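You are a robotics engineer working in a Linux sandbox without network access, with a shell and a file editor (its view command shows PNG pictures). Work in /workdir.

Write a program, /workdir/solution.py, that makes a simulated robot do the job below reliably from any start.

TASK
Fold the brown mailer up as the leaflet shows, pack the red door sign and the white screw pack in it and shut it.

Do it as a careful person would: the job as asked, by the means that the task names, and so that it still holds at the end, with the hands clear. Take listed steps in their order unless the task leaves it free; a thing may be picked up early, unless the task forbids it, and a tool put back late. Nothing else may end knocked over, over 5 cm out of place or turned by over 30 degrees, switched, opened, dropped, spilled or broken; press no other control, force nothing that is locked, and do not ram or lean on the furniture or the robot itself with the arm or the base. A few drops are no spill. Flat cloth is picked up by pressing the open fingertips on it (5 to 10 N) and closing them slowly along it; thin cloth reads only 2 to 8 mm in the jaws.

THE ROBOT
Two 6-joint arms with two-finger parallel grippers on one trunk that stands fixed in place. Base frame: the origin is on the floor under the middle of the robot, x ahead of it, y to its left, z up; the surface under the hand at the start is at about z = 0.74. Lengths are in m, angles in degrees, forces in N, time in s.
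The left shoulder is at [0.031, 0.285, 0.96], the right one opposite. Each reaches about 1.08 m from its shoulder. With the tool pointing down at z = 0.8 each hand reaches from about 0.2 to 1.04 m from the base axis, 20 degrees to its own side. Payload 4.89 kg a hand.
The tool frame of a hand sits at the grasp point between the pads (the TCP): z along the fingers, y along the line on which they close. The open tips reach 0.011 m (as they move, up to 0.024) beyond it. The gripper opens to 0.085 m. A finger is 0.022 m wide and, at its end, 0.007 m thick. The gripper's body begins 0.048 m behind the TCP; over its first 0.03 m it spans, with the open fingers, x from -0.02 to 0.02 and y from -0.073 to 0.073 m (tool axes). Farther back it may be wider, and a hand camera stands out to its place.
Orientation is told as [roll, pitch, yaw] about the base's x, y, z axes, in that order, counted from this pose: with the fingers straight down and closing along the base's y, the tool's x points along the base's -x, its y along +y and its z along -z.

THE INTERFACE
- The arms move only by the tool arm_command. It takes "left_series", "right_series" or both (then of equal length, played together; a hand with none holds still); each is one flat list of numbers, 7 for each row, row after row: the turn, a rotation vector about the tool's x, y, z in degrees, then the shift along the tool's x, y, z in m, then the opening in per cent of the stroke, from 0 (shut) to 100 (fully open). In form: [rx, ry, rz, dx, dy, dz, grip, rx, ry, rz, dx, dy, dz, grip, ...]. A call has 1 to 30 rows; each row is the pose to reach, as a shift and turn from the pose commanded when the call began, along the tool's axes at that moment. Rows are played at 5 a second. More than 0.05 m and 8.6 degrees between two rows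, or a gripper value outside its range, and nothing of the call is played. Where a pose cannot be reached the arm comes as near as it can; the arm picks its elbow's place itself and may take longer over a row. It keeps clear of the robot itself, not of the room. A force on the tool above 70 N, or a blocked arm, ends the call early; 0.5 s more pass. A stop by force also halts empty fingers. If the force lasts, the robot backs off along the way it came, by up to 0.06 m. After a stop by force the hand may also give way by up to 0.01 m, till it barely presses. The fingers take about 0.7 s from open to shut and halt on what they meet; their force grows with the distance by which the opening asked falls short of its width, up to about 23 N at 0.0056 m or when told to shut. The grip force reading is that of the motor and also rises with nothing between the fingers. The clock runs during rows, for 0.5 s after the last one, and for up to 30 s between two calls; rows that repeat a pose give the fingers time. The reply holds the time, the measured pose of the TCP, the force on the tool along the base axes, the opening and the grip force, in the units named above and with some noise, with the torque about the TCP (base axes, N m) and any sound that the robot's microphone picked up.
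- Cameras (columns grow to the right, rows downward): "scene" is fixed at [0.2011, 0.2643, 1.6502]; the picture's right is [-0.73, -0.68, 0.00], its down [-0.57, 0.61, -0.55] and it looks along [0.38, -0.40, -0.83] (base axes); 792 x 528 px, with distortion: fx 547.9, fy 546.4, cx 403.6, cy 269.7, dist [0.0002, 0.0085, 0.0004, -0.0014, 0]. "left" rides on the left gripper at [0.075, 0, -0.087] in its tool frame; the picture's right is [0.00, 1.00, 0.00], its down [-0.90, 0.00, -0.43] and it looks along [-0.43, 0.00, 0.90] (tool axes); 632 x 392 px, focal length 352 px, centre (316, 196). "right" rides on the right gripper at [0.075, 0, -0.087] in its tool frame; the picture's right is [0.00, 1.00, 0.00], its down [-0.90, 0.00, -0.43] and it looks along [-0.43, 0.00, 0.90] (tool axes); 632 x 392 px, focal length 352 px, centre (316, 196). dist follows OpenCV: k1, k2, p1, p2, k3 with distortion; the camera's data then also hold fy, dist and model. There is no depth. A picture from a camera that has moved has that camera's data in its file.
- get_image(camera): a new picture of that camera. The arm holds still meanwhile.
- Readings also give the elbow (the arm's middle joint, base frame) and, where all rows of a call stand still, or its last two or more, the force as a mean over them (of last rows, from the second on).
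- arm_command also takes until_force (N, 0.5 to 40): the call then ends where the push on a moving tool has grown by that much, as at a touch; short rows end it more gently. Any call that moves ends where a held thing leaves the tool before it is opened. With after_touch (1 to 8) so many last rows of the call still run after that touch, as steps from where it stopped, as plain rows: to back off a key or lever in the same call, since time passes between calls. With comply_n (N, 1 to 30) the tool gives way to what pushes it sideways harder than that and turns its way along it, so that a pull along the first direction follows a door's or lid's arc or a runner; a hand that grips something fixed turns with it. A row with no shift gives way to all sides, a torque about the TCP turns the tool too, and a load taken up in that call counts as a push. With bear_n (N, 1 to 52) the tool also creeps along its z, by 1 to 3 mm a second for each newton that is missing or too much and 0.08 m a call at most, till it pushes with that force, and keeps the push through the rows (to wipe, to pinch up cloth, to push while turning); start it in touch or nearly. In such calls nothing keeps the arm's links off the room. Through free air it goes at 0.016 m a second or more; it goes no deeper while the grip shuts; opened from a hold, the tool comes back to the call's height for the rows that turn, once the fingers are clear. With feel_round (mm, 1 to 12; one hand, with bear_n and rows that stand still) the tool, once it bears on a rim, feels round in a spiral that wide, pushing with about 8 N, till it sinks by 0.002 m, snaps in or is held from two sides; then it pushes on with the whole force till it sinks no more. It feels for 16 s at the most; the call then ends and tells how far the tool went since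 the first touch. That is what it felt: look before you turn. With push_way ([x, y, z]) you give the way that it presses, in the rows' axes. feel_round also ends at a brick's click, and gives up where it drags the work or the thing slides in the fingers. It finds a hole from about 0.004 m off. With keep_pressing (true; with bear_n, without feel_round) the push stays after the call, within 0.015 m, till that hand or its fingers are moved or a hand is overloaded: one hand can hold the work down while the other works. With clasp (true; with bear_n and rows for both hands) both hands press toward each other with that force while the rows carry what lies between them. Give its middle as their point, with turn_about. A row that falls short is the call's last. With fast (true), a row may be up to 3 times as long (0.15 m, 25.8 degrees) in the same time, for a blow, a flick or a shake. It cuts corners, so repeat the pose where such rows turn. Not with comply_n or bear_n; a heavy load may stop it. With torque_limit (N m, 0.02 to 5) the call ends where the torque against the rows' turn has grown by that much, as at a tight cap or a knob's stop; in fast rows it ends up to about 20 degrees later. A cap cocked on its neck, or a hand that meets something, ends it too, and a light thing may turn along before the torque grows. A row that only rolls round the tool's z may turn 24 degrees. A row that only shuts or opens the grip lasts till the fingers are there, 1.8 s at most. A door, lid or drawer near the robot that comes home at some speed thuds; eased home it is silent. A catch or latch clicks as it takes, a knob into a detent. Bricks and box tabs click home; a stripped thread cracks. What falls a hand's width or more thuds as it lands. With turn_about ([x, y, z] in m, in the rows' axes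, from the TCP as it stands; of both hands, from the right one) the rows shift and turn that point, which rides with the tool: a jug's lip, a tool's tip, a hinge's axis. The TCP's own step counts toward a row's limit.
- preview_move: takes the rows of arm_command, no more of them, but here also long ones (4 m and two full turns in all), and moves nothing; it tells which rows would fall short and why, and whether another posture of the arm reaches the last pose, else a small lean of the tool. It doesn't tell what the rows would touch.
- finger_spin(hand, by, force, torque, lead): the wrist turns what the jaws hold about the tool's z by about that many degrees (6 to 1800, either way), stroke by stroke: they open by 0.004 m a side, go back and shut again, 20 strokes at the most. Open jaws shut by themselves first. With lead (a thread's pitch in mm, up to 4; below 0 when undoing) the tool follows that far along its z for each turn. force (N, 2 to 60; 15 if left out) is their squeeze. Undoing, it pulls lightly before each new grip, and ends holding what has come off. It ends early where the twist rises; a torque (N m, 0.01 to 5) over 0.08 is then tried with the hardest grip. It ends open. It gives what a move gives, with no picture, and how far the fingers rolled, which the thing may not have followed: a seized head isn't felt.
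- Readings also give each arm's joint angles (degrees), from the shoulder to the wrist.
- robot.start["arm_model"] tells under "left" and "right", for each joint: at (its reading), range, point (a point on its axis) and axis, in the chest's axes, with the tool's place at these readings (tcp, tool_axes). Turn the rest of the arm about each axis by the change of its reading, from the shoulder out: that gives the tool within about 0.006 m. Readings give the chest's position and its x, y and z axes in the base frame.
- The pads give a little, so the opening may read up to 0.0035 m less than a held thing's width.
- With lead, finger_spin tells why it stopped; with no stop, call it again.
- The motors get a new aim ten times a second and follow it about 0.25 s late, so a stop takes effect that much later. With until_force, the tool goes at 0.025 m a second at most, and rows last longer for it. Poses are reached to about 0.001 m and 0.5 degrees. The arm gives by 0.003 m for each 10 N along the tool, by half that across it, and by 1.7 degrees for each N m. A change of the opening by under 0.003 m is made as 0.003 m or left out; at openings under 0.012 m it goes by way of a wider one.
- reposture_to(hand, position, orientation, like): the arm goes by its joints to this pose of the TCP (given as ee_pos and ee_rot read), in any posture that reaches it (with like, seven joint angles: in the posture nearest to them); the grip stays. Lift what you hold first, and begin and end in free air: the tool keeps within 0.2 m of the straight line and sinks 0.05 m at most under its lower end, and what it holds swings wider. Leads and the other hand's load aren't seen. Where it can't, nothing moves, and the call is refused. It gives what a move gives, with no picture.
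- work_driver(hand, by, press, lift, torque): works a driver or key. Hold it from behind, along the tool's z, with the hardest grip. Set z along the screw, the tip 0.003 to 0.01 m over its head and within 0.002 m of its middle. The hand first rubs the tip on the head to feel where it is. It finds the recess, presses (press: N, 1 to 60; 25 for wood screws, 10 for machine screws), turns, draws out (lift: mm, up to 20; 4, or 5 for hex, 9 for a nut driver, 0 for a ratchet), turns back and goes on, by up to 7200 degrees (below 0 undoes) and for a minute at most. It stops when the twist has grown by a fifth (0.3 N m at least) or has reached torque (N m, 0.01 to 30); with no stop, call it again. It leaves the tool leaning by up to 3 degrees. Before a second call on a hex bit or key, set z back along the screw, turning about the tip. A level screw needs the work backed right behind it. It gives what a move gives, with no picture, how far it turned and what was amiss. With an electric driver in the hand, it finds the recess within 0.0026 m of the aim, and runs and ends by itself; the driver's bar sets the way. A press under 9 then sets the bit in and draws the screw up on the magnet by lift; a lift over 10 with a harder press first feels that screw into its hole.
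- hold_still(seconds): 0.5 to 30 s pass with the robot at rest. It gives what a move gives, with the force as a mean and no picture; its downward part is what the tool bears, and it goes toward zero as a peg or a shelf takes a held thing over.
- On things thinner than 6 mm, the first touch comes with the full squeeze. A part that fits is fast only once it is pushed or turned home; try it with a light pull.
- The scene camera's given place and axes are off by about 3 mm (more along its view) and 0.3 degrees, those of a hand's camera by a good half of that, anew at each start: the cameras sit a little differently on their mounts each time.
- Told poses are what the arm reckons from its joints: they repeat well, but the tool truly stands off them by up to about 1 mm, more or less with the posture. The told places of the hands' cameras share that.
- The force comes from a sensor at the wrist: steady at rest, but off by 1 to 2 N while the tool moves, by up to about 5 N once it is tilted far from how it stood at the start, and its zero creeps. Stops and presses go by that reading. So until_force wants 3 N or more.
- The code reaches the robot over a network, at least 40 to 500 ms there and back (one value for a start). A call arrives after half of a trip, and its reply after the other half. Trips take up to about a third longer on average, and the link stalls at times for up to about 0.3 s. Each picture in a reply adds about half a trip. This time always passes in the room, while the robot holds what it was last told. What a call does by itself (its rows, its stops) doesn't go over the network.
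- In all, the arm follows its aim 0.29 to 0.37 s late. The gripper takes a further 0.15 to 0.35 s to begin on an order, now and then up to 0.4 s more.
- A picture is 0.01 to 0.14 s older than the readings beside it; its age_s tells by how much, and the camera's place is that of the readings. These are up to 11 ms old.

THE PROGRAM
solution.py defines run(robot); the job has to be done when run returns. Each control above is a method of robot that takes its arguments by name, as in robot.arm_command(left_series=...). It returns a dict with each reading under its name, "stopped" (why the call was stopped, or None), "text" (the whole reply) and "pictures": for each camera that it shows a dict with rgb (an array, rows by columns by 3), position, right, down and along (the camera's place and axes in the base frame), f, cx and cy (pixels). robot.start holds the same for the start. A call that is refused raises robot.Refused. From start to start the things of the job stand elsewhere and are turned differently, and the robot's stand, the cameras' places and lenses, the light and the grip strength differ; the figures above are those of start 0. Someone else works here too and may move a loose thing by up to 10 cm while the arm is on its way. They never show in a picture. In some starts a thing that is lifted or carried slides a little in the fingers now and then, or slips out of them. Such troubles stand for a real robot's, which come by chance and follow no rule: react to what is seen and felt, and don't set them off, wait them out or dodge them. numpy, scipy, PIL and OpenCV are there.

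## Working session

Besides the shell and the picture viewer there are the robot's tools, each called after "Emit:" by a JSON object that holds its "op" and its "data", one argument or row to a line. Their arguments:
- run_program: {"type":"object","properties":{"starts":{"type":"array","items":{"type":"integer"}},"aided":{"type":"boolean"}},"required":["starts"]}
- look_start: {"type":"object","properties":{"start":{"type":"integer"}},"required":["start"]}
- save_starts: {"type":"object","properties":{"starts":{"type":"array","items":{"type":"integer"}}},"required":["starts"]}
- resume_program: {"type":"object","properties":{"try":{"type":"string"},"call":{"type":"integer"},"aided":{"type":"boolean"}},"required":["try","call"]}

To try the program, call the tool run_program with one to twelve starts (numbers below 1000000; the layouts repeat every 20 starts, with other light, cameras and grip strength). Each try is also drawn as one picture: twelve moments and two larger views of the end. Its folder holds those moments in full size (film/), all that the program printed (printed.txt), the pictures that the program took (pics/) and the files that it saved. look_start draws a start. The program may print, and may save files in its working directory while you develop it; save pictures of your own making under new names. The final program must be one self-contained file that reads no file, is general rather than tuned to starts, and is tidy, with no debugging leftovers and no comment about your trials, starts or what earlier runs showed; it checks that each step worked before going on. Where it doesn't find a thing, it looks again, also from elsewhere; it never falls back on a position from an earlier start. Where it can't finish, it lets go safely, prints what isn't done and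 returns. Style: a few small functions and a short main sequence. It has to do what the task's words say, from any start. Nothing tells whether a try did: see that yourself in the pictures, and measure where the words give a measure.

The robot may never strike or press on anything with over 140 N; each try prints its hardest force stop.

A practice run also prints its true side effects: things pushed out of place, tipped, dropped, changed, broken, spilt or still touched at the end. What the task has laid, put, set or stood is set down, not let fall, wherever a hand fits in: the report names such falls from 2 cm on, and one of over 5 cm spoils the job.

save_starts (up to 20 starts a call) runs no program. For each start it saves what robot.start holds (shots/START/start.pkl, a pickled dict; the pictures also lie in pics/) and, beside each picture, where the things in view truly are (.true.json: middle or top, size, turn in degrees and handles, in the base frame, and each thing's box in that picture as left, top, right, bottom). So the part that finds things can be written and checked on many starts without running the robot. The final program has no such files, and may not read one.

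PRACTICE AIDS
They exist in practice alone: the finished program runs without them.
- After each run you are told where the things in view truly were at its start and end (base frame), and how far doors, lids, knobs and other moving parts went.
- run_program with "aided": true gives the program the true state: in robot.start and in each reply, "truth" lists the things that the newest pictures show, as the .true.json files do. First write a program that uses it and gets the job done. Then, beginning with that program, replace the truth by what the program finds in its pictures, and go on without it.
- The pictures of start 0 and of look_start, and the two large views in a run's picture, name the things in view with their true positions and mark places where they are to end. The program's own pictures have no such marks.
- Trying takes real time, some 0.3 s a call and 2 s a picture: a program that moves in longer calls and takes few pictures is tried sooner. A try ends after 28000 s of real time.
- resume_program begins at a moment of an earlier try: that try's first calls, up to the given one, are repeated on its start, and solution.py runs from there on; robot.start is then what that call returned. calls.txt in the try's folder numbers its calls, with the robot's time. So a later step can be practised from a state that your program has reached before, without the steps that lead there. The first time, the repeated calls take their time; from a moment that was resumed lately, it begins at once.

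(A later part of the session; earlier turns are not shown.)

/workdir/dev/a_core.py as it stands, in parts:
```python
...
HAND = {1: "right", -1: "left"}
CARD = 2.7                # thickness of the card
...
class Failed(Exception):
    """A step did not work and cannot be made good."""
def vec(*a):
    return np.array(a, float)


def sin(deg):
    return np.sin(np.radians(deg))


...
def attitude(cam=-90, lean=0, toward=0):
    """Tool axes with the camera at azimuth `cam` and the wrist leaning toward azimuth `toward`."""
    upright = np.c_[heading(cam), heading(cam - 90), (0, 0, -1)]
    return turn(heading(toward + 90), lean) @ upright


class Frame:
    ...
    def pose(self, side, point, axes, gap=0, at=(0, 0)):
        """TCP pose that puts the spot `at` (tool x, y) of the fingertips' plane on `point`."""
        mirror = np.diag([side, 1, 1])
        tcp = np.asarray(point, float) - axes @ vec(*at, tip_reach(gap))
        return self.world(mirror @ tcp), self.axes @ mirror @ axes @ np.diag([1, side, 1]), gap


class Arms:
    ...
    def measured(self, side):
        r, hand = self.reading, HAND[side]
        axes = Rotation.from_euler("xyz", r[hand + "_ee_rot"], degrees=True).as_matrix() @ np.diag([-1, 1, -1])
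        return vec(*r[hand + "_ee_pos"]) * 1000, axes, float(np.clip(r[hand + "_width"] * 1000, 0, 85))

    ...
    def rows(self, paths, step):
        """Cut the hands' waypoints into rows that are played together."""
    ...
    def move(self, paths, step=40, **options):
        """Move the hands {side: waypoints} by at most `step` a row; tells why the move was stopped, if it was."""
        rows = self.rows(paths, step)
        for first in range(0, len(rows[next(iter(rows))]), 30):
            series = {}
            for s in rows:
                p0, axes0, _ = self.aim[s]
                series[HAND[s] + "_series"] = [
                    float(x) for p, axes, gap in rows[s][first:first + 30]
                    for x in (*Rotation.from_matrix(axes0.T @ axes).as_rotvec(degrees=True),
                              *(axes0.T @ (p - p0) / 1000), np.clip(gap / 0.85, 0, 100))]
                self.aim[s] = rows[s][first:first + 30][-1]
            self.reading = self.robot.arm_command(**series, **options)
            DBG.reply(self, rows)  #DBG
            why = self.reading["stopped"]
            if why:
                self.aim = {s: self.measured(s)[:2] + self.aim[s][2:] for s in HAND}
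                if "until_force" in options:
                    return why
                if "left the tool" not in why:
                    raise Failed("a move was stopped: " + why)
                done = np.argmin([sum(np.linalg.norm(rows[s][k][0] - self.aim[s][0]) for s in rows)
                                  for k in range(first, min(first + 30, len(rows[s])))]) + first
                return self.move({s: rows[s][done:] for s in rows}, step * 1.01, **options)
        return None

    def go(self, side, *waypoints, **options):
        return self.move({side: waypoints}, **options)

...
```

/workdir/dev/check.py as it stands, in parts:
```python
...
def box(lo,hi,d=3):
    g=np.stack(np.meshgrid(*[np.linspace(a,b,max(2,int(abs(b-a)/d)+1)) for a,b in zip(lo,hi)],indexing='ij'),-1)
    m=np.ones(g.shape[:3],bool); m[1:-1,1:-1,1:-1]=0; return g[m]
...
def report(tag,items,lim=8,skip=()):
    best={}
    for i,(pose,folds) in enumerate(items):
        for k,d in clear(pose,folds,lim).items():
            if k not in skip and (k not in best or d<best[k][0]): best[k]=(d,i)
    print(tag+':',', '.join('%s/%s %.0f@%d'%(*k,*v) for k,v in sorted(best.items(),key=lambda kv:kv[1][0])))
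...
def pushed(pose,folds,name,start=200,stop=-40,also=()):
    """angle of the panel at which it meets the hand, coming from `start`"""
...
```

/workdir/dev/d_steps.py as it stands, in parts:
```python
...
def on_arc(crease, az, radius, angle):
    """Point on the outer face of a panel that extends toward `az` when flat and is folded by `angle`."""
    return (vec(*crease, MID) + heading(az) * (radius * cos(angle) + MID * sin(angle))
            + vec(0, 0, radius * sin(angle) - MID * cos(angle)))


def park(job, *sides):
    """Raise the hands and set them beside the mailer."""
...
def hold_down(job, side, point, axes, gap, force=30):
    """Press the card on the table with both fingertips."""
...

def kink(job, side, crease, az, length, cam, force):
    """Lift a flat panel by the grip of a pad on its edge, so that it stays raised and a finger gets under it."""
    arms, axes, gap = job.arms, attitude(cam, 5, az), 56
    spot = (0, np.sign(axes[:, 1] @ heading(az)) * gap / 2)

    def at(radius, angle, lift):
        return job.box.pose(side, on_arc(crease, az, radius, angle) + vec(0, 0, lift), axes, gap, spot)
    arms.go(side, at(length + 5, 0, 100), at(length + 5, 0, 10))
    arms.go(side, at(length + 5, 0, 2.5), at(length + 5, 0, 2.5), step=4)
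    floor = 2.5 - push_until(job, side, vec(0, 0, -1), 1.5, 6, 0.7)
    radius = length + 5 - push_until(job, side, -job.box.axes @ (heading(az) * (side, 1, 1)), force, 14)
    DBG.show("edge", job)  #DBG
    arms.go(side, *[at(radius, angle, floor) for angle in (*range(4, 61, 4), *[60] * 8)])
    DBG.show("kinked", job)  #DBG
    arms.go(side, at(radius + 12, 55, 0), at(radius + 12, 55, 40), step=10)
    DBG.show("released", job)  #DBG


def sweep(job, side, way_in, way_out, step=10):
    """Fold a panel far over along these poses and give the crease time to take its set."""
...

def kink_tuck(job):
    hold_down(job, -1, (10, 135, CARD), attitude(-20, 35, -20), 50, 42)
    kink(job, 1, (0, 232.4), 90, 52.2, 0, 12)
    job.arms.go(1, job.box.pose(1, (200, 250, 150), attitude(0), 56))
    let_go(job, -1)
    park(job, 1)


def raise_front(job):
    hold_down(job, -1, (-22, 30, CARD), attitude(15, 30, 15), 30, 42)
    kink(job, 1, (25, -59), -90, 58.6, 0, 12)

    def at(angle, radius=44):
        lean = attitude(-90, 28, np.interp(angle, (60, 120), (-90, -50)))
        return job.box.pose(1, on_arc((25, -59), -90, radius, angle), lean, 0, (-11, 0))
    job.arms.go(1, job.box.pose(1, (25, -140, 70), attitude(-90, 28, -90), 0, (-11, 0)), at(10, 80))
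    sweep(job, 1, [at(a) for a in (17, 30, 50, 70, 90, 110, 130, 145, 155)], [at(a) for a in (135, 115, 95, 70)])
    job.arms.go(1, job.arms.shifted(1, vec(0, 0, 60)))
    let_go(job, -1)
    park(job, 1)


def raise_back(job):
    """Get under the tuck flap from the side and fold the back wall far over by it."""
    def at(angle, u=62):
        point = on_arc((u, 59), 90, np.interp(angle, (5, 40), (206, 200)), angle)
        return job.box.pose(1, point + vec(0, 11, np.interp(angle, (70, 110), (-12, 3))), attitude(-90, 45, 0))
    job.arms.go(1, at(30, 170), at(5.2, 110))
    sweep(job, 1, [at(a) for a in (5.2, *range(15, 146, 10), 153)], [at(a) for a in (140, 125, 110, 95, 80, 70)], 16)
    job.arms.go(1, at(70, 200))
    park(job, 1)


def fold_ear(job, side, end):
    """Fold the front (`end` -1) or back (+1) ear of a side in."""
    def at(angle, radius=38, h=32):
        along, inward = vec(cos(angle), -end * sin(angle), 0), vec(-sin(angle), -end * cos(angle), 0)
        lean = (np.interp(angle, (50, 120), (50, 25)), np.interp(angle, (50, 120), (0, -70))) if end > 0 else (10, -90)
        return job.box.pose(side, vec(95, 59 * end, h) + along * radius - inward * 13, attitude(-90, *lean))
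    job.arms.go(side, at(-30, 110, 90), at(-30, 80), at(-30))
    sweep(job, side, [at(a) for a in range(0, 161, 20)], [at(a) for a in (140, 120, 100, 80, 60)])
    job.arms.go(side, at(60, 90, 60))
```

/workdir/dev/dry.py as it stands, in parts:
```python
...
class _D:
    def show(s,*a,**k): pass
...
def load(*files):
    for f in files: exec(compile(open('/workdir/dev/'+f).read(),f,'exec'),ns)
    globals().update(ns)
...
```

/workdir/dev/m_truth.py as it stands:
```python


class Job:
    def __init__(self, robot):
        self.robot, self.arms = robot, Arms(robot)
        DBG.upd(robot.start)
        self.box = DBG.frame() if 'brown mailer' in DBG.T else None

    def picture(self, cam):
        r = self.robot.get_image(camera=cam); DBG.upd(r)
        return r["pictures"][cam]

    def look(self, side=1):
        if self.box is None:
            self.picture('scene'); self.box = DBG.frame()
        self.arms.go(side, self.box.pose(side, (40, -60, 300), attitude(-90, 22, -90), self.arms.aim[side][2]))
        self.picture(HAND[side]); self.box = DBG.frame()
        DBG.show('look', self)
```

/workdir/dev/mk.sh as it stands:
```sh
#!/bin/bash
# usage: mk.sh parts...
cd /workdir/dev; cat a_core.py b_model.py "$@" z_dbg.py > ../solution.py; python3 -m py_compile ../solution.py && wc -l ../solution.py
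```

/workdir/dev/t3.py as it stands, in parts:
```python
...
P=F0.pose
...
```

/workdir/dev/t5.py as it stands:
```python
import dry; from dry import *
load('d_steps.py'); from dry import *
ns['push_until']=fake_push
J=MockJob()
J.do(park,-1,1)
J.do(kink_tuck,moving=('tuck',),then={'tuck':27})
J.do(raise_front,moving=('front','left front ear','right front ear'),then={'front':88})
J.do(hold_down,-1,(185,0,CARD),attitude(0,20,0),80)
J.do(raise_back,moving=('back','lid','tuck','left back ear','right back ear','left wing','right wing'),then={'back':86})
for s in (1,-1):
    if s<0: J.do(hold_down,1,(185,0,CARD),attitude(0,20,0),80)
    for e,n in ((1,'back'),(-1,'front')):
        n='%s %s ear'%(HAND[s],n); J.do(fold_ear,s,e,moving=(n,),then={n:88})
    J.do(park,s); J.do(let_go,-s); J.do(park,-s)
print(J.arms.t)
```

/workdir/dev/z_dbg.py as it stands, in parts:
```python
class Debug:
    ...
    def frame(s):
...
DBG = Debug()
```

```bash
cd /workdir/dev; python3 - <<'EOF'
import json,glob,pickle
for n in range(20):
    T={}
    for f in glob.glob('/workdir/shots/%d/pics/*.true.json'%n):
        for t in json.load(open(f))['things']: T[t['name']]=t
    g=lambda k:(T[k]['centre'][:2],T[k].get('yaw')) if k in T else None
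    print(n,g('brown mailer'),g('red door sign'),g('white screw pack'),g('mailer leaflet'))
s=open('a_core.py').read()
old=s[s.index("            why = self.reading"):s.index("        return None\n")]
new='''            why = self.reading["stopped"]
            if why:
                meant, self.aim = self.aim, {s: self.measured(s)[:2] + self.aim[s][2:] for s in HAND}
                if "until_force" in options:
                    return why
                if "left the tool" not in why:
                    raise Failed("a move was stopped: " + why)
                done = first + np.argmin(sum(np.linalg.norm([p - self.aim[s][0] for p, _, _ in rows[s][first:first + 30]],
                                                            axis=1) for s in rows))
                return self.move({s: rows[s][done:] if s in rows else [meant[s]] for s in HAND}, step * 1.01, **options)
'''
s=s.replace(old,new); open('a_core.py','w').write(s)
s=open('d_steps.py').read()
a=s.index("def kink_tuck"); b=s.index("def raise_front")
s=s[:a]+s[b:]
s=s.replace("def kink(job, side, crease, az, length, cam, force):","def kink(job, side, crease, az, length, cam, force, angle):")
s=s.replace("*[at(radius, angle, floor) for angle in (*range(4, 61, 4), *[60] * 8)])","*[at(radius - sin(a), a, floor) for a in (*np.linspace(0, angle, 17)[1:], *[angle] * 8)])")
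s=s.replace("at(radius + 12, 55, 0), at(radius + 12, 55, 40), step=10)","at(radius + 12, angle * 0.9, 0), at(radius + 12, angle * 0.9, 40), step=10)")
s=s.replace('''    hold_down(job, -1, (-22, 30, CARD), attitude(15, 30, 15), 30, 42)
    kink(job, 1, (25, -59), -90, 58.6, 0, 12)
''','''    hold_down(job, -1, (-12, 64, CARD), attitude(0, 30, 0), 85, 40)
    kink(job, 1, (12, 118), 90, 166.6, 0, 6, 38)
    job.arms.go(1, job.box.pose(1, (170, 200, 150), attitude(0), 56), job.box.pose(1, (170, -100, 120), attitude(0), 56))
    kink(job, 1, (25, -59), -90, 58.6, 0, 12, 55)
''')
s=s.replace("110, 130, 145, 155)]","110, 130, 142, 150)]")
s=s.replace('''        point = on_arc((u, 59), 90, np.interp(angle, (5, 40), (206, 200)), angle)
        return job.box.pose(1, point + vec(0, 11, np.interp(angle, (70, 110), (-12, 3))), attitude(-90, 45, 0))
    job.arms.go(1, at(30, 170), at(5.2, 110))
    sweep(job, 1, [at(a) for a in (5.2, *range(15, 146, 10), 153)]''','''        point = on_arc((u, 59), 90, 196, angle)
        return job.box.pose(1, point + vec(0, 11, np.interp(angle, (70, 110), (-12, 3))), attitude(-90, 45, 0))
    job.arms.go(1, at(30, 170), at(5.5, 110))
    sweep(job, 1, [at(a) for a in (5.5, *range(15, 146, 10), 154)]''')
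s=s.replace('''    sweep(job, side, [at(a) for a in range(0, 161, 20)], [at(a) for a in (140, 120, 100, 80, 60)])''','''    for a in (-15, 0, 15, 30, 50, 70, 90, 110, 130, 145):  #DBG
        job.arms.go(side, at(a), step=10); DBG.show('ear%d' % a, job)  #DBG
    sweep(job, side, [at(152)], [at(a) for a in (140, 120, 100, 80, 60)])''')
open('d_steps.py','w').write(s)
EOF
cat > r1.py <<'EOF'


def run(robot):
    job = Job(robot)
    park(job, -1, 1)
    job.look()
    raise_front(job)
    job.box = DBG.frame()
    hold_down(job, -1, (170, 0, CARD), attitude(0, 20, 0), 85, 42)
    raise_back(job)
    job.look()
    park(job, 1)
    for side in (1,):
        fold_ear(job, side, 1)
        fold_ear(job, side, -1)
        park(job, side)
    DBG.show('end', job)
EOF
sed -i '/^J.do(kink_tuck/d; s/moving=(.front.,.left front ear.,.right front ear.),then={.front.:88}/moving=("front","left front ear","right front ear","lid","tuck"),then={"front":88,"lid":15}/; s/(185,0,CARD),attitude(0,20,0),80/(170,0,CARD),attitude(0,20,0),85/g' t5.py; python3 t5.py | grep -v '^ *\['
cat > t6.py <<'EOF'
from t3 import *
H=P(-1,(-12,64,CARD),attitude(0,30,0),85,(11,0))
report('H',[(H,{'lid':a,'front':f}) for a,f in ((38,0),(15,120),(15,135),(15,150))])
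def sw(t):
    return (on_arc((62,59),90,196,t)+vec(0,11,np.interp(t,[70,110],[-12,3])),attitude(-90,45,0),0,(0,0))
ts=[5.5,15,40,60,80,100,120,140,150,154]; seq=[sw(t) for t in ts]
for l in (12,22):
  F={'front':88,'tuck':2,'lid':l}
  got=[pushed(P(1,*a),F,'back',int(t)+12,also=('lid','tuck')) for a,t in zip(seq,ts)]; print(got)
  report('  ',[(P(1,*a),{**F,'back':(g or 0)+1}) for a,g in zip(seq,got)],8)
EOF
python3 t6.py;  ./mk.sh d_steps.py m_truth.py r1.py
```

```text
0 ([0.547, -0.054], -127.0) ([0.582, 0.224], 154.0) ([0.614, -0.355], -103.0) None
1 ([0.466, -0.037], -136.0) ([0.542, 0.272], -4.0) ([0.502, -0.352], -97.0) ([0.879, -0.185], -72.0)
2 ([0.431, 0.129], -91.0) ([0.552, 0.435], 73.0) ([0.508, -0.239], -94.0) None
3 ([0.486, -0.084], -88.0) ([0.502, 0.289], 66.0) ([0.503, -0.363], -127.0) None
4 ([0.56, 0.063], -64.0) ([0.586, 0.369], 134.0) ([0.591, -0.281], -63.0) None
5 ([0.555, -0.154], -67.0) ([0.582, 0.217], -175.0) ([0.609, -0.422], -75.0) None
6 ([0.456, -0.108], -104.0) ([0.478, 0.334], -125.0) ([0.494, -0.406], -86.0) None
7 ([0.392, -0.008], -128.0) ([0.466, 0.317], -78.0) ([0.433, -0.301], -126.0) ([0.836, 0.051], -98.0)
8 ([0.446, -0.136], -68.0) ([0.429, 0.245], 18.0) ([0.438, -0.395], -105.0) None
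9 ([0.492, -0.097], -66.0) ([0.506, 0.252], -46.0) ([0.542, -0.384], -107.0) None
10 ([0.466, -0.031], -62.0) ([0.6, 0.328], 112.0) ([0.581, -0.335], -86.0) None
11 ([0.541, -0.008], -139.0) ([0.551, 0.286], 137.0) ([0.565, -0.359], -81.0) None
12 ([0.46, -0.028], -112.0) ([0.495, 0.401], 50.0) ([0.53, -0.288], -61.0) None
13 ([0.388, -0.05], -49.0) ([0.448, 0.252], 172.0) ([0.492, -0.394], -89.0) None
14 ([0.446, 0.034], -32.0) ([0.483, 0.395], 6.0) ([0.547, -0.236], -70.0) ([0.899, -0.017], -78.0)
15 ([0.382, -0.105], -100.0) ([0.451, 0.269], 24.0) ([0.451, -0.409], -67.0) None
16 ([0.481, -0.008], -102.0) ([0.483, 0.35], -62.0) ([0.547, -0.22], -97.0) None
17 ([0.494, 0.092], -115.0) ([0.533, 0.383], 13.0) ([0.5, -0.236], -74.0) None
18 ([0.502, -0.056], -79.0) ([0.586, 0.224], 40.0) ([0.566, -0.457], -104.0) None
19 ([0.49, -0.183], -73.0) ([0.493, 0.182], -110.0) ([0.522, -0.468], -121.0) None
park -1 1
raise_front
hold_down -1 85
raise_back
fold_ear 1 1
fold_ear 1 -1
park 1
let_go -1
park -1
hold_down 1 85
fold_ear -1 1
fold_ear -1 -1
park -1
let_go 1
park 1
230.99999999999974
H: table/pad 3@0, lid/holder 4@0, lid/pad 5@0, front/link 7@2
[17, 22, 34, 53, 71, 91, 111, 131, 141, 145]
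  : tuck/link 0@0, tuck/holder 1@2, tuck/pad 1@4, table/holder 2@0, table/pad 4@0
[10, 13, 27, 45, 64, 84, 104, 124, 134, 138]
  : tuck/link 1@0, tuck/pad 1@3, tuck/holder 2@9, table/holder 2@0, table/pad 4@0
377 ../solution.py
```

```bash
cd /workdir/dev; python3 - <<'EOF'
s=open('d_steps.py').read()
a=s.index("def raise_back"); b=s.index("def fold_ear")
s=s[:a]+'''def raise_back(job):
    """Get under the raised tuck flap and fold the back wall far over by it."""
    def at(angle, extra=0):
        point = on_arc((20, 59), 90, np.interp(angle, (0, 40, 75, 110, 145), (210, 202, 195, 150, 85)) + extra, angle)
        return job.box.pose(1, point, attitude(-90, np.interp(angle, (90, 150), (18, 5)), 90), 0, (11, 0))
    job.arms.go(1, job.box.pose(1, (200, 240, 150), attitude()), at(25, 45), at(3, 18))
    sweep(job, 1, [at(a) for a in (2, *range(10, 141, 10), 150)], [at(a) for a in (140, 125, 110, 95, 80, 70)], 16)
    job.arms.go(1, job.box.pose(1, (220, 170, 200), attitude()))
    park(job, 1)


'''+s[b:]
s=s.replace("166.6, 0, 6, 38)","166.6, 0, 6, 33)")
open('d_steps.py','w').write(s)
EOF
cat > t6.py <<'EOF'
from t3 import *
def sw(t):
    return (on_arc((20, 59), 90, np.interp(t, (0, 40, 75, 110, 145), (210, 202, 195, 150, 85)), t), attitude(-90, np.interp(t, (90, 150), (18, 5)), 90), 0, (11, 0))
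ts=[2,10,20,40,60,80,100,120,140,150]; seq=[sw(t) for t in ts]
for l in (10,19):
  F={'front':88,'tuck':2,'lid':l}
  got=[pushed(P(1,*a),F,'back',int(t)+12,also=('lid','tuck')) for a,t in zip(seq,ts)]; print(got)
  report('  ',[(P(1,*a),{**F,'back':(g or 0)+1}) for a,g in zip(seq,got)],8)
EOF
python3 t6.py; sed -i 's/"lid":15/"lid":11/' t5.py; python3 t5.py | grep -v '^ *\[' | grep '^ ';  ./mk.sh d_steps.py m_truth.py r1.py
```

```text
[7, 13, 17, 35, 53, 73, 93, 114, 136, 147]
  : table/pad 1@0, tuck/pad 1@2, lid/pad 1@6, tuck/link 1@0, tuck/holder 4@2, lid/holder 7@6, table/holder 7@0
[0, 5, 10, 28, 46, 66, 87, 109, 132, 144]
  : lid/pad 0@8, table/pad 1@0, tuck/pad 1@4, tuck/link 1@1, tuck/holder 4@2, lid/holder 7@6, table/holder 7@0, back/pad 8@9
377 ../solution.py
```

Emit:
{"op": "run_program", "data": {
  "starts": [3,2],
  "aided": true
}}

```text
start 3: the program ran to its end; ended at 186 s after 92 calls; force stops 0; side effects: mailer left side is still touched; mailer left front ear is still touched; picture: runs/019_start3/film.png
truly, at the start (base frame, m): brown mailer middle [0.486, -0.084, 0.741], turned -88.0 degrees; red door sign middle [0.502, 0.289, 0.748], turned 66.0 degrees; brown mailer inside top [0.49, -0.084, 0.743], turned -88.0 degrees; white screw pack middle [0.503, -0.363, 0.748], turned -127.0 degrees; brown mailer right inner wall middle [0.491, -0.278, 0.741], turned to 0.0 degrees (shut 90.0, open 0.0); brown mailer right wall top middle [0.491, -0.245, 0.741], turned to 0.0 degrees (shut 90.0, open 0.0); brown mailer left lid wing middle [0.66, 0.029, 0.741], turned to 0.0 degrees (shut 90.0, open 0.0); brown mailer right outer wall middle [0.49, -0.212, 0.741], turned to -0.0 degrees (shut 90.0, open 0.0);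 brown mailer right back ear middle [0.577, -0.203, 0.741], turned to 0.0 degrees (shut 90.0, open 0.0); brown mailer left back ear middle [0.57, 0.039, 0.741], turned to 0.0 degrees (shut 90.0, open 0.0); brown mailer left inner wall middle [0.481, 0.109, 0.741], turned to 0.0 degrees (shut 90.0, open 0.0); brown mailer right front ear middle [0.402, -0.208, 0.741], turned to -0.0 degrees (shut 90.0, open 0.0); brown mailer right lid wing middle [0.666, -0.188, 0.741], turned to 0.0 degrees (shut 90.0, open 0.0); brown mailer left wall top middle [0.482, 0.076, 0.741], turned to 0.0 degrees (shut 90.0, open 0.0); brown mailer left outer wall middle [0.483, 0.044, 0.741], turned to -0.0 degrees (shut 90.0, open 0.0); orange t-shirt middle [0.647, -0.69, 0.775], its own corners (two of the hem, then the upper outer ends) [[0.567, -0.685, 0.742], [0.642, -0.667, 0.741], [0.664, -0.788, 0.741], [0.587, -0.617, 0.743]], the middle of its top edge [0.739, -0.742, 0.742], 17% lying open
truly, at the end (base frame, m): brown mailer middle [0.506, -0.057, 0.748], turned -84.0 degrees; red door sign middle [0.502, 0.289, 0.748], turned 66.0 degrees; brown mailer inside top [0.51, -0.056, 0.749], turned -84.0 degrees; white screw pack middle [0.503, -0.363, 0.748], turned -127.0 degrees; brown mailer left outer wall middle [0.493, 0.07, 0.741], turned to 3.7 degrees (shut 90.0, open 0.0); brown mailer left inner wall middle [0.487, 0.135, 0.743], turned to 1.0 degrees (shut 90.0, open 0.0); brown mailer left front ear middle [0.431, 0.059, 0.768], turned to -9.4 degrees (shut 90.0, open 0.0); brown mailer left back ear middle [0.576, 0.073, 0.755], turned to 1.5 degrees (shut 90.0, open 0.0); brown mailer left lid wing middle [0.586, 0.066, 0.826], turned to 0.1 degrees (shut 90.0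, open 0.0); brown mailer front wall middle [0.447, -0.061, 0.777], turned to 90.9 degrees (shut 90.0, open 0.0); brown mailer back wall middle [0.59, -0.047, 0.763], turned to 30.6 degrees (shut 90.0, open 0.0); brown mailer lid middle [0.597, -0.042, 0.833], turned to 77.0 degrees (shut 90.0, open 0.0); brown mailer tuck flap middle [0.575, -0.039, 0.913], turned to -8.1 degrees (shut 90.0, open 0.0); brown mailer right inner wall middle [0.525, -0.249, 0.758], turned to 0.8 degrees (shut 90.0, open 0.0); brown mailer right front ear middle [0.482, -0.162, 0.783], turned to 68.8 degrees (shut 90.0, open 0.0); brown mailer right wall top middle [0.521, -0.217, 0.756], turned to 0.7 degrees (shut 90.0, open 0.0)
truly, parts that move: brown mailer right inner wall turns from 90 (shut) to 0 (open) degrees: 0 at the start, 0 to 4.6 on the way, 0.8 at the end; brown mailer right wall top turns from 90 (shut) to 0 (open) degrees: 0 at the start, 0 to 7.1 on the way, 0.7 at the end; brown mailer left lid wing turns from 90 (shut) to 0 (open) degrees: 0 at the start, 0 to 0.1 on the way, 0.1 at the end; brown mailer right outer wall turns from 90 (shut) to 0 (open) degrees: -0 at the start, -15.3 to 0.1 on the way, -2 at the end; brown mailer right back ear turns from 90 (shut) to 0 (open) degrees: 0 at the start, -1.4 to 0.2 on the way, -1.3 at the end; brown mailer left back ear turns from 90 (shut) to 0 (open) degrees: 0 at the start, 0 to 1.5 on the way, 1.5 at the end; brown mailer left inner wall turns from 90 (shut) to 0 (open) degrees: 0 at the start, 0 to 1.7 on the way, 1 at the end; brown mailer right front ear turns from 90 (shut) to 0 (open) degrees: -0 at the start, -23 to 117.7 on the way, 68.8 at the end
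0.0, 0.8] 0.1 tilt0 back=31 front=84 lfe=-9 li=2 lt=-2 rfe=-9
ear145 t144 L[-159, 2, 6] F[-0.6, -4.8, 40.5] g85 R[71, 27, 32] F[0.5, 1.6, 0.0] g0 | d[0.0, 0.8] 0.1 tilt0 back=31 lfe=-9 li=2 lt=-2 lid=78 rfe=-9
swept t145 L[-159, 2, 6] F[-0.5, -4.2, 40.1] g85 R[67, 30, 32] F[0.5, 1.8, -0.7] g0 | d[0.0, 0.9] 0.2 tilt0 back=31 lfe=-9 li=2 lt=-2 lid=78 rfe=-9
released t154 L[-159, 2, 6] F[-0.9, -4.0, 40.3] g85 R[125, 33, 32] F[-1.7, 0.6, 0.5] g0 | d[-0.0, 0.9] 0.2 tilt0 lfe=-9 li=2 lt=-2 rfe=-9
ear-15 t160 L[-159, 2, 6] F[-0.8, -3.7, 40.7] g85 R[129, -81, 32] F[0.1, 1.2, 0.3] g0 | d[-0.0, 1.1] 0.3 tilt0 front=84 lfe=-9 li=2 lt=-2 rfe=-9
ear0 t162 L[-159, 2, 6] F[-0.4, -3.4, 40.6] g85 R[133, -72, 32] F[-0.3, 0.1, -0.5] g0 | d[-0.0, 1.1] 0.3 tilt0 front=84 lfe=-9 li=2 lt=-2 rfe=2
ear15 t163 L[-159, 2, 6] F[-0.4, -3.6, 40.7] g85 R[136, -61, 32] F[0.7, -0.3, -0.2] g0 | d[-0.0, 1.1] 0.3 tilt0 front=88 lfe=-9 li=2 lt=-2 rfe=14
ear30 t164 L[-159, 2, 6] F[-0.7, -3.6, 41.0] g85 R[135, -51, 31] F[1.0, -1.0, -0.5] g0 | d[-0.1, 1.2] 0.4 tilt0 front=96 lfe=-9 li=2 lt=-2 rfe=23
ear50 t165 L[-160, 2, 6] F[-1.6, -3.2, 40.6] g85 R[131, -39, 33] F[4.7, -4.0, 2.3] g0 | d[-0.4, 2.8] 0.7 tilt1 front=102 lfe=-9 li=2 lt=-2 rfe=33 ro=-6 rt=3
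ear70 t166 L[-160, 2, 5] F[-3.5, -2.7, 39.4] g85 R[126, -28, 35] F[16.4, -4.5, 7.7] g0 | d[-1.4, 6.5] 1.9 tilt3 front=107 lfe=-9 li=2 lo=3 lt=-2 rfe=39 ri=3 ro=-12 rt=6
ear90 t168 L[-161, 1, 5] F[-6.6, -4.2, 37.2] g85 R[115, -20, 34] F[21.5, -1.6, 5.2] g0 | d[-5.9, 15.3] 4.7 tilt3 front=103 lfe=-9 li=2 lo=3 rfe=47 ri=4 ro=-12 rt=5
ear110 t169 L[-164, 2, 4] F[-17.9, -3.9, 35.9] g85 R[107, -18, 36] F[43.2, -1.3, 13.1] g0 | d[-11.0, 17.8] 5.0 tilt4 front=103 lfe=-9 lo=4 rfe=53 ri=5 ro=-15 rt=7
ear130 t170 L[-165, 2, 3] F[-18.0, -1.5, 33.2] g85 R[91, -20, 35] F[35.4, -0.9, 9.2] g0 | d[-20.4, 20.3] 5.1 tilt3 front=92 lfe=-9 lo=3 rfe=85 ro=-2
ear145 t171 L[-167, 2, 3] F[-25.9, 0.0, 32.0] g85 R[86, -24, 36] F[50.3, -0.7, 13.6] g0 | d[-24.3, 17.5] 3.7 tilt3 front=92 lfe=-9 lo=3 rfe=87 ro=-2
swept t172 L[-166, 2, 3] F[-23.7, -0.0, 32.5] g85 R[80, -28, 36] F[46.3, -0.1, 14.0] g0 | d[-27.9, 15.7] 2.6 tilt3 front=93 lfe=-10 lo=3 rfe=118 ro=-2
released t181 L[-164, 2, 3] F[-16.2, -1.7, 33.0] g85 R[125, -32, 31] F[0.0, 1.7, 0.1] g0 | d[-27.8, 19.6] 4.2 tilt4 front=92 lfe=-10 lo=4 rfe=69 ro=-2
end t186 L[-163, 2, 3] F[-14.5, -1.4, 33.5] g85 R[261, -41, 199] F[-0.1, 0.2, 0.1] g0 | d[-27.4, 20.5] 4.8 tilt4 back=31 front=91 lbe=2 lfe=-9 lo=4 lid=77 rfe=69 tuck=-8

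start 2: the program ran to its end; ended at 172 s after 89 calls; force stops 0; side effects: mailer left inner is still touched; picture: runs/019_start2/film.png
truly, at the start (base frame, m): brown mailer middle [0.431, 0.129, 0.741], turned -91.0 degrees; red door sign middle [0.552, 0.435, 0.748], turned 73.0 degrees; brown mailer inside top [0.435, 0.129, 0.743], turned -91.0 degrees; white screw pack middle [0.508, -0.239, 0.748], turned -94.0 degrees; brown mailer right lid wing middle [0.606, 0.019, 0.741], turned to 0.0 degrees (shut 90.0, open 0.0); brown mailer right back ear middle [0.517, 0.007, 0.741], turned to 0.0 degrees (shut 90.0, open 0.0); brown mailer left back ear middle [0.519, 0.25, 0.741], turned to 0.0 degrees (shut 90.0, open 0.0); brown mailer left inner wall middle [0.433, 0.323, 0.741], turned to 0.0 degrees (shut 90.0, open 0.0); brown mailer left wall top middle [0.432, 0.29, 0.741], turned to 0.0 degrees (shut 90.0, open 0.0); brown mailer left lid wing middle [0.608, 0.236, 0.741], turned to 0.0 degrees (shut 90.0, open 0.0); brown mailer left outer wall middle [0.432, 0.257, 0.741], turned to -0.0 degrees (shut 90.0, open 0.0); brown mailer lid middle [0.606, 0.128, 0.741], turned to -0.0 degrees (shut 90.0, open 0.0); brown mailer right inner wall middle [0.429, -0.064, 0.741], turned to 0.0 degrees (shut 90.0, open 0.0); brown mailer right wall top middle [0.429, -0.031, 0.741], turned to 0.0 degrees (shut 90.0, open 0.0); brown mailer right outer wall middle [0.43, 0.001, 0.741], turned to -0.0 degrees (shut 90.0, open 0.0); brown mailer tuck flap middle [0.689, 0.127, 0.741], turned to -0.0 degrees (shut 90.0, open 0.0)
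truly, at the end (base frame, m): brown mailer middle [0.434, 0.13, 0.742], turned -90.0 degrees; red door sign middle [0.552, 0.435, 0.748], turned 73.0 degrees; brown mailer inside top [0.438, 0.13, 0.743], turned -90.0 degrees; white screw pack middle [0.508, -0.239, 0.748], turned -94.0 degrees; brown mailer left wall top middle [0.434, 0.291, 0.741], turned to -1.7 degrees (shut 90.0, open 0.0); brown mailer left inner wall middle [0.434, 0.323, 0.741], turned to 1.9 degrees (shut 90.0, open 0.0); brown mailer left outer wall middle [0.434, 0.258, 0.742], turned to -0.0 degrees (shut 90.0, open 0.0); brown mailer left front ear middle [0.368, 0.251, 0.769], turned to -8.9 degrees (shut 90.0, open 0.0); brown mailer left back ear middle [0.521, 0.251, 0.742], turned to 0.2 degrees (shut 90.0, open 0.0); brown mailer front wall middle [0.372, 0.13, 0.771], turned to 84.4 degrees (shut 90.0, open 0.0); brown mailer left lid wing middle [0.61, 0.239, 0.75], turned to 0.1 degrees (shut 90.0, open 0.0); brown mailer back wall middle [0.522, 0.13, 0.742], turned to -0.1 degrees (shut 90.0, open 0.0); brown mailer lid middle [0.608, 0.13, 0.75], turned to 8.4 degrees (shut 90.0, open 0.0); brown mailer right outer wall middle [0.433, 0.002, 0.742], turned to 0.0 degrees (shut 90.0, open 0.0); brown mailer right front ear middle [0.367, 0.01, 0.769], turned to -8.9 degrees (shut 90.0, open 0.0); brown mailer right back ear middle [0.52, 0.009, 0.742], turned to 0.2 degrees (shut 90.0, open 0.0)
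truly, parts that move: brown mailer right lid wing turns from 90 (shut) to 0 (open) degrees: 0 at the start, 0 to 0.1 on the way, 0.1 at the end; brown mailer right back ear turns from 90 (shut) to 0 (open) degrees: 0 at the start, 0 to 0.2 on the way, 0.2 at the end; brown mailer left back ear turns from 90 (shut) to 0 (open) degrees: 0 at the start, 0 to 0.2 on the way, 0.2 at the end; brown mailer left inner wall turns from 90 (shut) to 0 (open) degrees: 0 at the start, 0 to 2 on the way, 1.9 at the end; brown mailer left wall top turns from 90 (shut) to 0 (open) degrees: 0 at the start, -1.8 to 0 on the way, -1.7 at the end; brown mailer left lid wing turns from 90 (shut) to 0 (open) degrees: 0 at the start, 0 to 0.1 on the way, 0.1 at the end; brown mailer left outer wall turns from 90 (shut) to 0 (open) degrees: -0 at the start, -0.1 to -0 on the way, -0 at the end; brown mailer lid turns from 90 (shut) to 0 (open) degrees: -0 at the start, -0 to 30.7 on the way, 8.4 at the end
e=-9
ear130 t133 L[-160, 1, 5] F[4.1, -4.6, 50.0] g85 R[89, 18, 122] F[0.4, -0.9, 0.0] g0 | d[-0.2, 0.5] 0.0 tilt0 front=84 lfe=-9 li=2 lt=-2 rfe=-9
ear145 t134 L[-160, 1, 5] F[3.6, -5.1, 50.5] g85 R[80, 23, 122] F[0.2, -0.9, -0.2] g0 | d[-0.2, 0.5] -0.0 tilt0 front=84 lfe=-9 li=2 lt=-2 rfe=-9
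swept t135 L[-160, 1, 5] F[3.2, -4.8, 50.0] g85 R[76, 26, 122] F[0.2, -1.1, 0.0] g0 | d[-0.2, 0.5] -0.0 tilt0 front=84 lfe=-9 li=2 lt=-2 rfe=-9
released t144 L[-160, 1, 5] F[3.0, -4.8, 50.2] g85 R[134, 30, 123] F[1.0, -2.1, -0.7] g0 | d[-0.1, 0.6] -0.0 tilt0 front=84 lfe=-9 li=2 lt=-2 rfe=-9
ear-15 t149 L[-160, 1, 5] F[2.8, -4.7, 47.7] g85 R[137, -84, 120] F[-0.1, -0.9, 0.3] g0 | d[-0.2, 0.6] -0.0 tilt0 front=84 lfe=-9 li=2 lt=-2 rfe=-9
ear0 t151 L[-160, 1, 5] F[2.8, -4.3, 47.7] g85 R[141, -75, 121] F[-0.5, -0.4, 0.5] g0 | d[-0.2, 0.6] -0.0 tilt0 front=84 lfe=-9 li=2 lt=-2 rfe=-9
ear15 t152 L[-160, 1, 5] F[2.8, -4.5, 46.9] g85 R[143, -65, 120] F[-0.1, -0.3, 0.4] g0 | d[-0.2, 0.6] -0.0 tilt0 front=84 lfe=-9 li=2 lt=-2 rfe=-9
ear30 t153 L[-160, 1, 5] F[2.7, -4.3, 48.2] g85 R[143, -54, 121] F[-0.2, -0.6, 0.2] g0 | d[-0.2, 0.6] -0.0 tilt0 front=84 lfe=-9 li=2 lt=-2 rfe=-9
ear50 t154 L[-160, 1, 5] F[2.9, -4.1, 47.8] g85 R[138, -42, 122] F[0.1, -0.7, 0.1] g0 | d[-0.2, 0.6] -0.0 tilt0 front=84 lfe=-9 li=2 lt=-2 rfe=-9
ear70 t155 L[-160, 1, 5] F[3.2, -4.1, 48.2] g85 R[129, -31, 121] F[-0.2, -0.8, 0.4] g0 | d[-0.2, 0.6] -0.0 tilt0 front=84 lfe=-9 li=2 lt=-2 rfe=-9
ear90 t156 L[-160, 1, 5] F[3.4, -4.4, 47.7] g85 R[117, -24, 121] F[0.0, -0.6, 0.2] g0 | d[-0.1, 0.6] -0.0 tilt0 front=84 lfe=-9 li=2 lt=-2 rfe=-9
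ear110 t157 L[-160, 1, 5] F[2.9, -4.1, 47.7] g85 R[103, -22, 121] F[0.1, -0.4, 0.0] g0 | d[-0.1, 0.6] -0.0 tilt0 front=84 lfe=-9 li=2 lt=-2 rfe=-9
ear130 t158 L[-160, 1, 5] F[3.2, -3.9, 47.9] g85 R[89, -25, 122] F[-0.2, -0.2, 0.3] g0 | d[-0.2, 0.6] -0.0 tilt0 front=84 lfe=-9 li=2 lt=-2 rfe=-9
ear145 t160 L[-160, 1, 5] F[3.3, -3.8, 47.6] g85 R[80, -30, 121] F[0.1, -0.2, 0.2] g0 | d[-0.2, 0.6] -0.0 tilt0 front=84 lfe=-9 li=2 lt=-2 rfe=-9
swept t160 L[-160, 1, 5] F[3.1, -4.2, 48.0] g85 R[76, -33, 121] F[0.1, -0.2, 0.1] g0 | d[-0.2, 0.6] -0.0 tilt0 front=84 lfe=-9 li=2 lt=-2 rfe=-9
released t169 L[-160, 1, 5] F[2.6, -3.6, 47.2] g85 R[134, -36, 122] F[-0.3, -0.6, 0.4] g0 | d[-0.2, 0.6] -0.0 tilt0 front=84 lfe=-9 li=2 lt=-2 rfe=-9
end t172 L[-160, 1, 5] F[2.0, -3.7, 47.5] g85 R[268, -46, 289] F[-0.4, -0.1, 0.1] g0 | d[-0.2, 1.0] 0.1 tilt0 front=84 lfe=-9 li=2 lt=-2 lid=8 rfe=-9
```

```bash
cd /workdir; ls -d runs/* | tail -2; stat -c '%y %n' runs/019*/solution.py runs/019*/printed.txt runs/020*/solution.py runs/020*/printed.txt; cat runs/019*/printed.txt | head -24 | cut -c1-170 | sed 's/tilt0//'
```

```text
runs/019_start2
runs/019_start3
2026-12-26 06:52:48.000422891 +0000 runs/019_start2/solution.py
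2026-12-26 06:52:46.913399458 +0000 runs/019_start3/solution.py
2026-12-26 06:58:40.167808353 +0000 runs/019_start2/printed.txt
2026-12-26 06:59:29.363806144 +0000 runs/019_start3/printed.txt
look t4 L[-260, -40, 200] F[0.0, -0.2, -0.3] g85 R[40, -60, 300] F[-0.4, -0.6, -0.5] g85 | d[0.0, 0.0] 0.0  
hold t10 L[22, 64, 8] F[0.8, -9.8, 42.6] g85 R[40, -61, 300] F[-0.2, -0.6, 0.0] g85 | d[-0.1, 0.1] -0.1  
edge t27 L[22, 64, 8] F[0.8, -9.1, 42.6] g85 R[12, 258, 3] F[-2.1, 8.2, 0.0] g56 | d[-0.1, 0.2] -0.1  
kinked t32 L[22, 64, 8] F[1.0, -8.8, 42.6] g85 R[12, 231, 93] F[-0.3, 6.5, 2.4] g56 | d[-0.1, 0.2] -0.1  lid=31 tuck=7
released t34 L[22, 64, 8] F[1.0, -8.5, 42.3] g85 R[12, 244, 129] F[-0.5, -0.0, 0.0] g55 | d[-0.1, 0.2] -0.1  lid=8
edge t54 L[22, 65, 8] F[3.1, -5.9, 41.7] g85 R[25, -87, 3] F[-1.3, -13.6, 1.4] g58 | d[-0.1, 0.3] 0.1  lid=8
kinked t59 L[22, 65, 8] F[1.9, -4.0, 41.1] g85 R[26, -65, 48] F[1.6, -12.9, 8.6] g58 | d[-0.3, 1.2] 0.1  front=50 lid=8
released t61 L[22, 66, 8] F[1.7, -4.3, 41.7] g85 R[26, -73, 90] F[-0.7, -0.2, 0.0] g55 | d[-0.2, 1.3] 0.1  front=23 lid=8
swept t69 L[22, 66, 8] F[2.0, -4.0, 41.3] g85 R[24, -34, 25] F[1.1, -11.8, 9.4] g0 | d[-0.2, 1.3] 0.1  front=142 lfe=-14 lid=8 rfe=-14
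released t78 L[22, 66, 8] F[2.4, -3.9, 41.5] g85 R[25, -85, 36] F[-0.2, -0.7, 0.1] g0 | d[-0.2, 1.3] 0.1  front=84 lfe=-9 lid=8 rfe=-9
hold t87 L[-159, 0, 6] F[4.7, -7.8, 51.2] g85 R[260, -42, 199] F[-0.1, -0.0, 0.4] g0 | d[-0.1, -0.0] 0.0  front=84 lfe=-9 li=2 lt=-2 lid=8 rfe=-9
   ! ['right hand out of reach, approached as far as the arm can: row 13 (row 13: joint 3 at its end (1 is at the shoulder); short by 0.01 m and 1.0 degrees)']
swept t100 L[-160, 0, 6] F[4.5, -6.7, 50.9] g85 R[29, -7, 134] F[-0.4, -0.0, 0.4] g0 | d[-0.1, 0.2] 0.1  front=84 lfe=-9 li=2 lt=-2 rfe=-9
released t110 L[-160, 0, 6] F[4.2, -6.3, 50.9] g85 R[29, 132, 275] F[0.2, 0.2, 0.1] g0 | d[-0.1, 0.7] 0.2  front=84 lfe=-9 li=2 lt=-2 lid=8 rfe=-9
look t118 L[-159, 0, 5] F[3.6, -6.0, 50.6] g85 R[49, -69, 390] F[-0.8, -0.8, -0.3] g0 | d[0.0, 0.0] 0.0  front=84 lfe=-9 li=2 lt=-2 lid=8 rfe=-9
ear-15 t124 L[-159, 1, 5] F[3.4, -5.3, 49.9] g85 R[137, 78, 124] F[1.2, -2.3, 0.0] g0 | d[-0.1, 0.2] -0.1  front=84 lfe=-9 li=2 lt=-2 rfe=-9
ear0 t125 L[-160, 1, 5] F[3.4, -4.8, 50.4] g85 R[142, 69, 123] F[0.9, -1.8, -0.3] g0 | d[-0.1, 0.2] -0.1  front=84 lfe=-9 li=2 lt=-2 rfe=-9
ear15 t126 L[-160, 1, 5] F[3.5, -5.1, 50.4] g85 R[144, 58, 123] F[0.6, -2.1, -0.2] g0 | d[-0.1, 0.2] -0.1  front=84 lfe=-9 li=2 lt=-2 rfe=-9
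ear30 t128 L[-160, 1, 5] F[3.4, -5.3, 50.7] g85 R[144, 49, 123] F[1.1, -2.1, -0.2] g0 | d[-0.1, 0.2] -0.1  front=84 lfe=-9 li=2 lt=-2 rfe=-9
ear50 t129 L[-160, 1, 5] F[3.6, -5.0, 50.2] g85 R[139, 35, 123] F[1.3, -1.7, 0.0] g0 | d[-0.1, 0.2] -0.1  front=84 lfe=-9 li=2 lt=-2 rfe=-9
ear70 t130 L[-160, 1, 5] F[3.8, -5.2, 50.1] g85 R[130, 24, 123] F[0.8, -1.7, -0.5] g0 | d[-0.1, 0.2] -0.1  front=84 lfe=-9 li=2 lt=-2 rfe=-9
ear90 t131 L[-160, 1, 5] F[3.9, -4.7, 50.3] g85 R[117, 18, 122] F[0.9, -1.3, -0.5] g0 | d[-0.2, 0.5] 0.0  front=84 lfe=-9 li=2 lt=-2 rfe=-9
ear110 t132 L[-160, 1, 5] F[4.3, -4.3, 50.6] g85 R[103, 16, 122] F[0.0, -0.6, -0.3] g0 | d[-0.2, 0.5] 0.0  front=84 lfe=-9 li=2 lt=-2 rfe=-9
ear130 t133 L[-160, 1, 5] F[4.1, -4.6, 50.0] g85 R[89, 18, 122] F[0.4, -0.9, 0.0] g0 | d[-0.2, 0.5] 0.0  front=84 lfe=-9 li=2 lt=-2 rfe=-9stat: cannot statx 'runs/020*/solution.py': No such file or directory
stat: cannot statx 'runs/020*/printed.txt': No such file or directory
```

```bash
cd /workdir; sed -n '6,14p' runs/019_start3/printed.txt | cut -c1-170 | sed 's/tilt0//'; ls runs/019_start3/film; sed -n '38,52p' runs/019_start3/calls.txt | tr '\n' ';'
```

```text
edge t60 L[22, 65, 8] F[-2.0, -2.8, 31.8] g85 R[25, -88, 3] F[0.2, -12.1, 4.8] g58 | d[0.2, 0.2] 0.0  lid=8
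kinked t66 L[23, 66, 8] F[-1.4, -1.3, 31.6] g85 R[26, -66, 47] F[0.8, -11.1, 7.5] g58 | d[0.5, 1.7] 0.2  front=49 lid=8
released t68 L[23, 66, 8] F[-1.6, -1.6, 32.3] g85 R[25, -74, 92] F[0.2, 0.7, -0.1] g56 | d[0.4, 1.7] 0.1  front=23 lid=8
swept t75 L[23, 66, 8] F[-0.6, -1.4, 31.7] g85 R[24, -35, 24] F[-2.2, -9.4, 10.3] g0 | d[0.5, 1.7] 0.2  front=142 lfe=-14 lid=8 rfe=-14
released t84 L[23, 66, 8] F[-1.2, -1.1, 31.7] g85 R[25, -85, 36] F[0.2, 2.3, -0.3] g0 | d[0.5, 1.7] 0.2  front=85 lfe=-9 lid=8 rfe=-9
hold t94 L[-159, 0, 6] F[-1.3, -9.5, 41.8] g85 R[261, -42, 200] F[-0.2, 0.0, 0.2] g0 | d[-0.2, -0.0] -0.1  front=85 lfe=-9 lid=8 rfe=-9
swept t108 L[-159, 1, 6] F[-0.4, -6.6, 40.9] g85 R[20, -1, 49] F[0.6, 3.7, 12.8] g0 | d[0.3, -1.3] -0.5  back=50 front=87 lfe=-9 li=2 lt=-2 lid=130 rfe=-9 tuck=-19
released t118 L[-159, 1, 6] F[-1.0, -6.0, 40.8] g85 R[21, 138, 182] F[-0.7, -1.0, 0.7] g0 | d[0.2, -1.2] -0.4  back=33 front=84 lfe=-9 li=2 lt=-2 lid=79 tuck=-8
look t125 L[-159, 2, 6] F[-0.1, -5.6, 40.8] g85 R[40, -59, 300] F[0.3, 1.9, -0.3] g0 | d[0.0, 0.0] 0.0  back=33 front=84 lfe=-9 li=2 lt=-2 lid=79 tuck=-8
00_0s.png
01_15s.png
02_30s.png
03_41s.png
04_57s.png
05_71s.png
06_92s.png
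07_105s.png
08_128s.png
09_144s.png
10_169s.png
11_186s.png
38 57.8 s arm_command;39 58.9 s arm_command;40 59.9 s arm_command;41 65.5 s arm_command;42 67.5 s arm_command;43 71.1 s arm_command;44 75.3 s arm_command;45 82.0 s hold_still;46 84.2 s arm_command;47 85.5 s arm_command;48 87.1 s arm_command;49 89.5 s arm_command;50 92.1 s arm_command;51 94.3 s arm_command;52 98.4 s arm_command;
```

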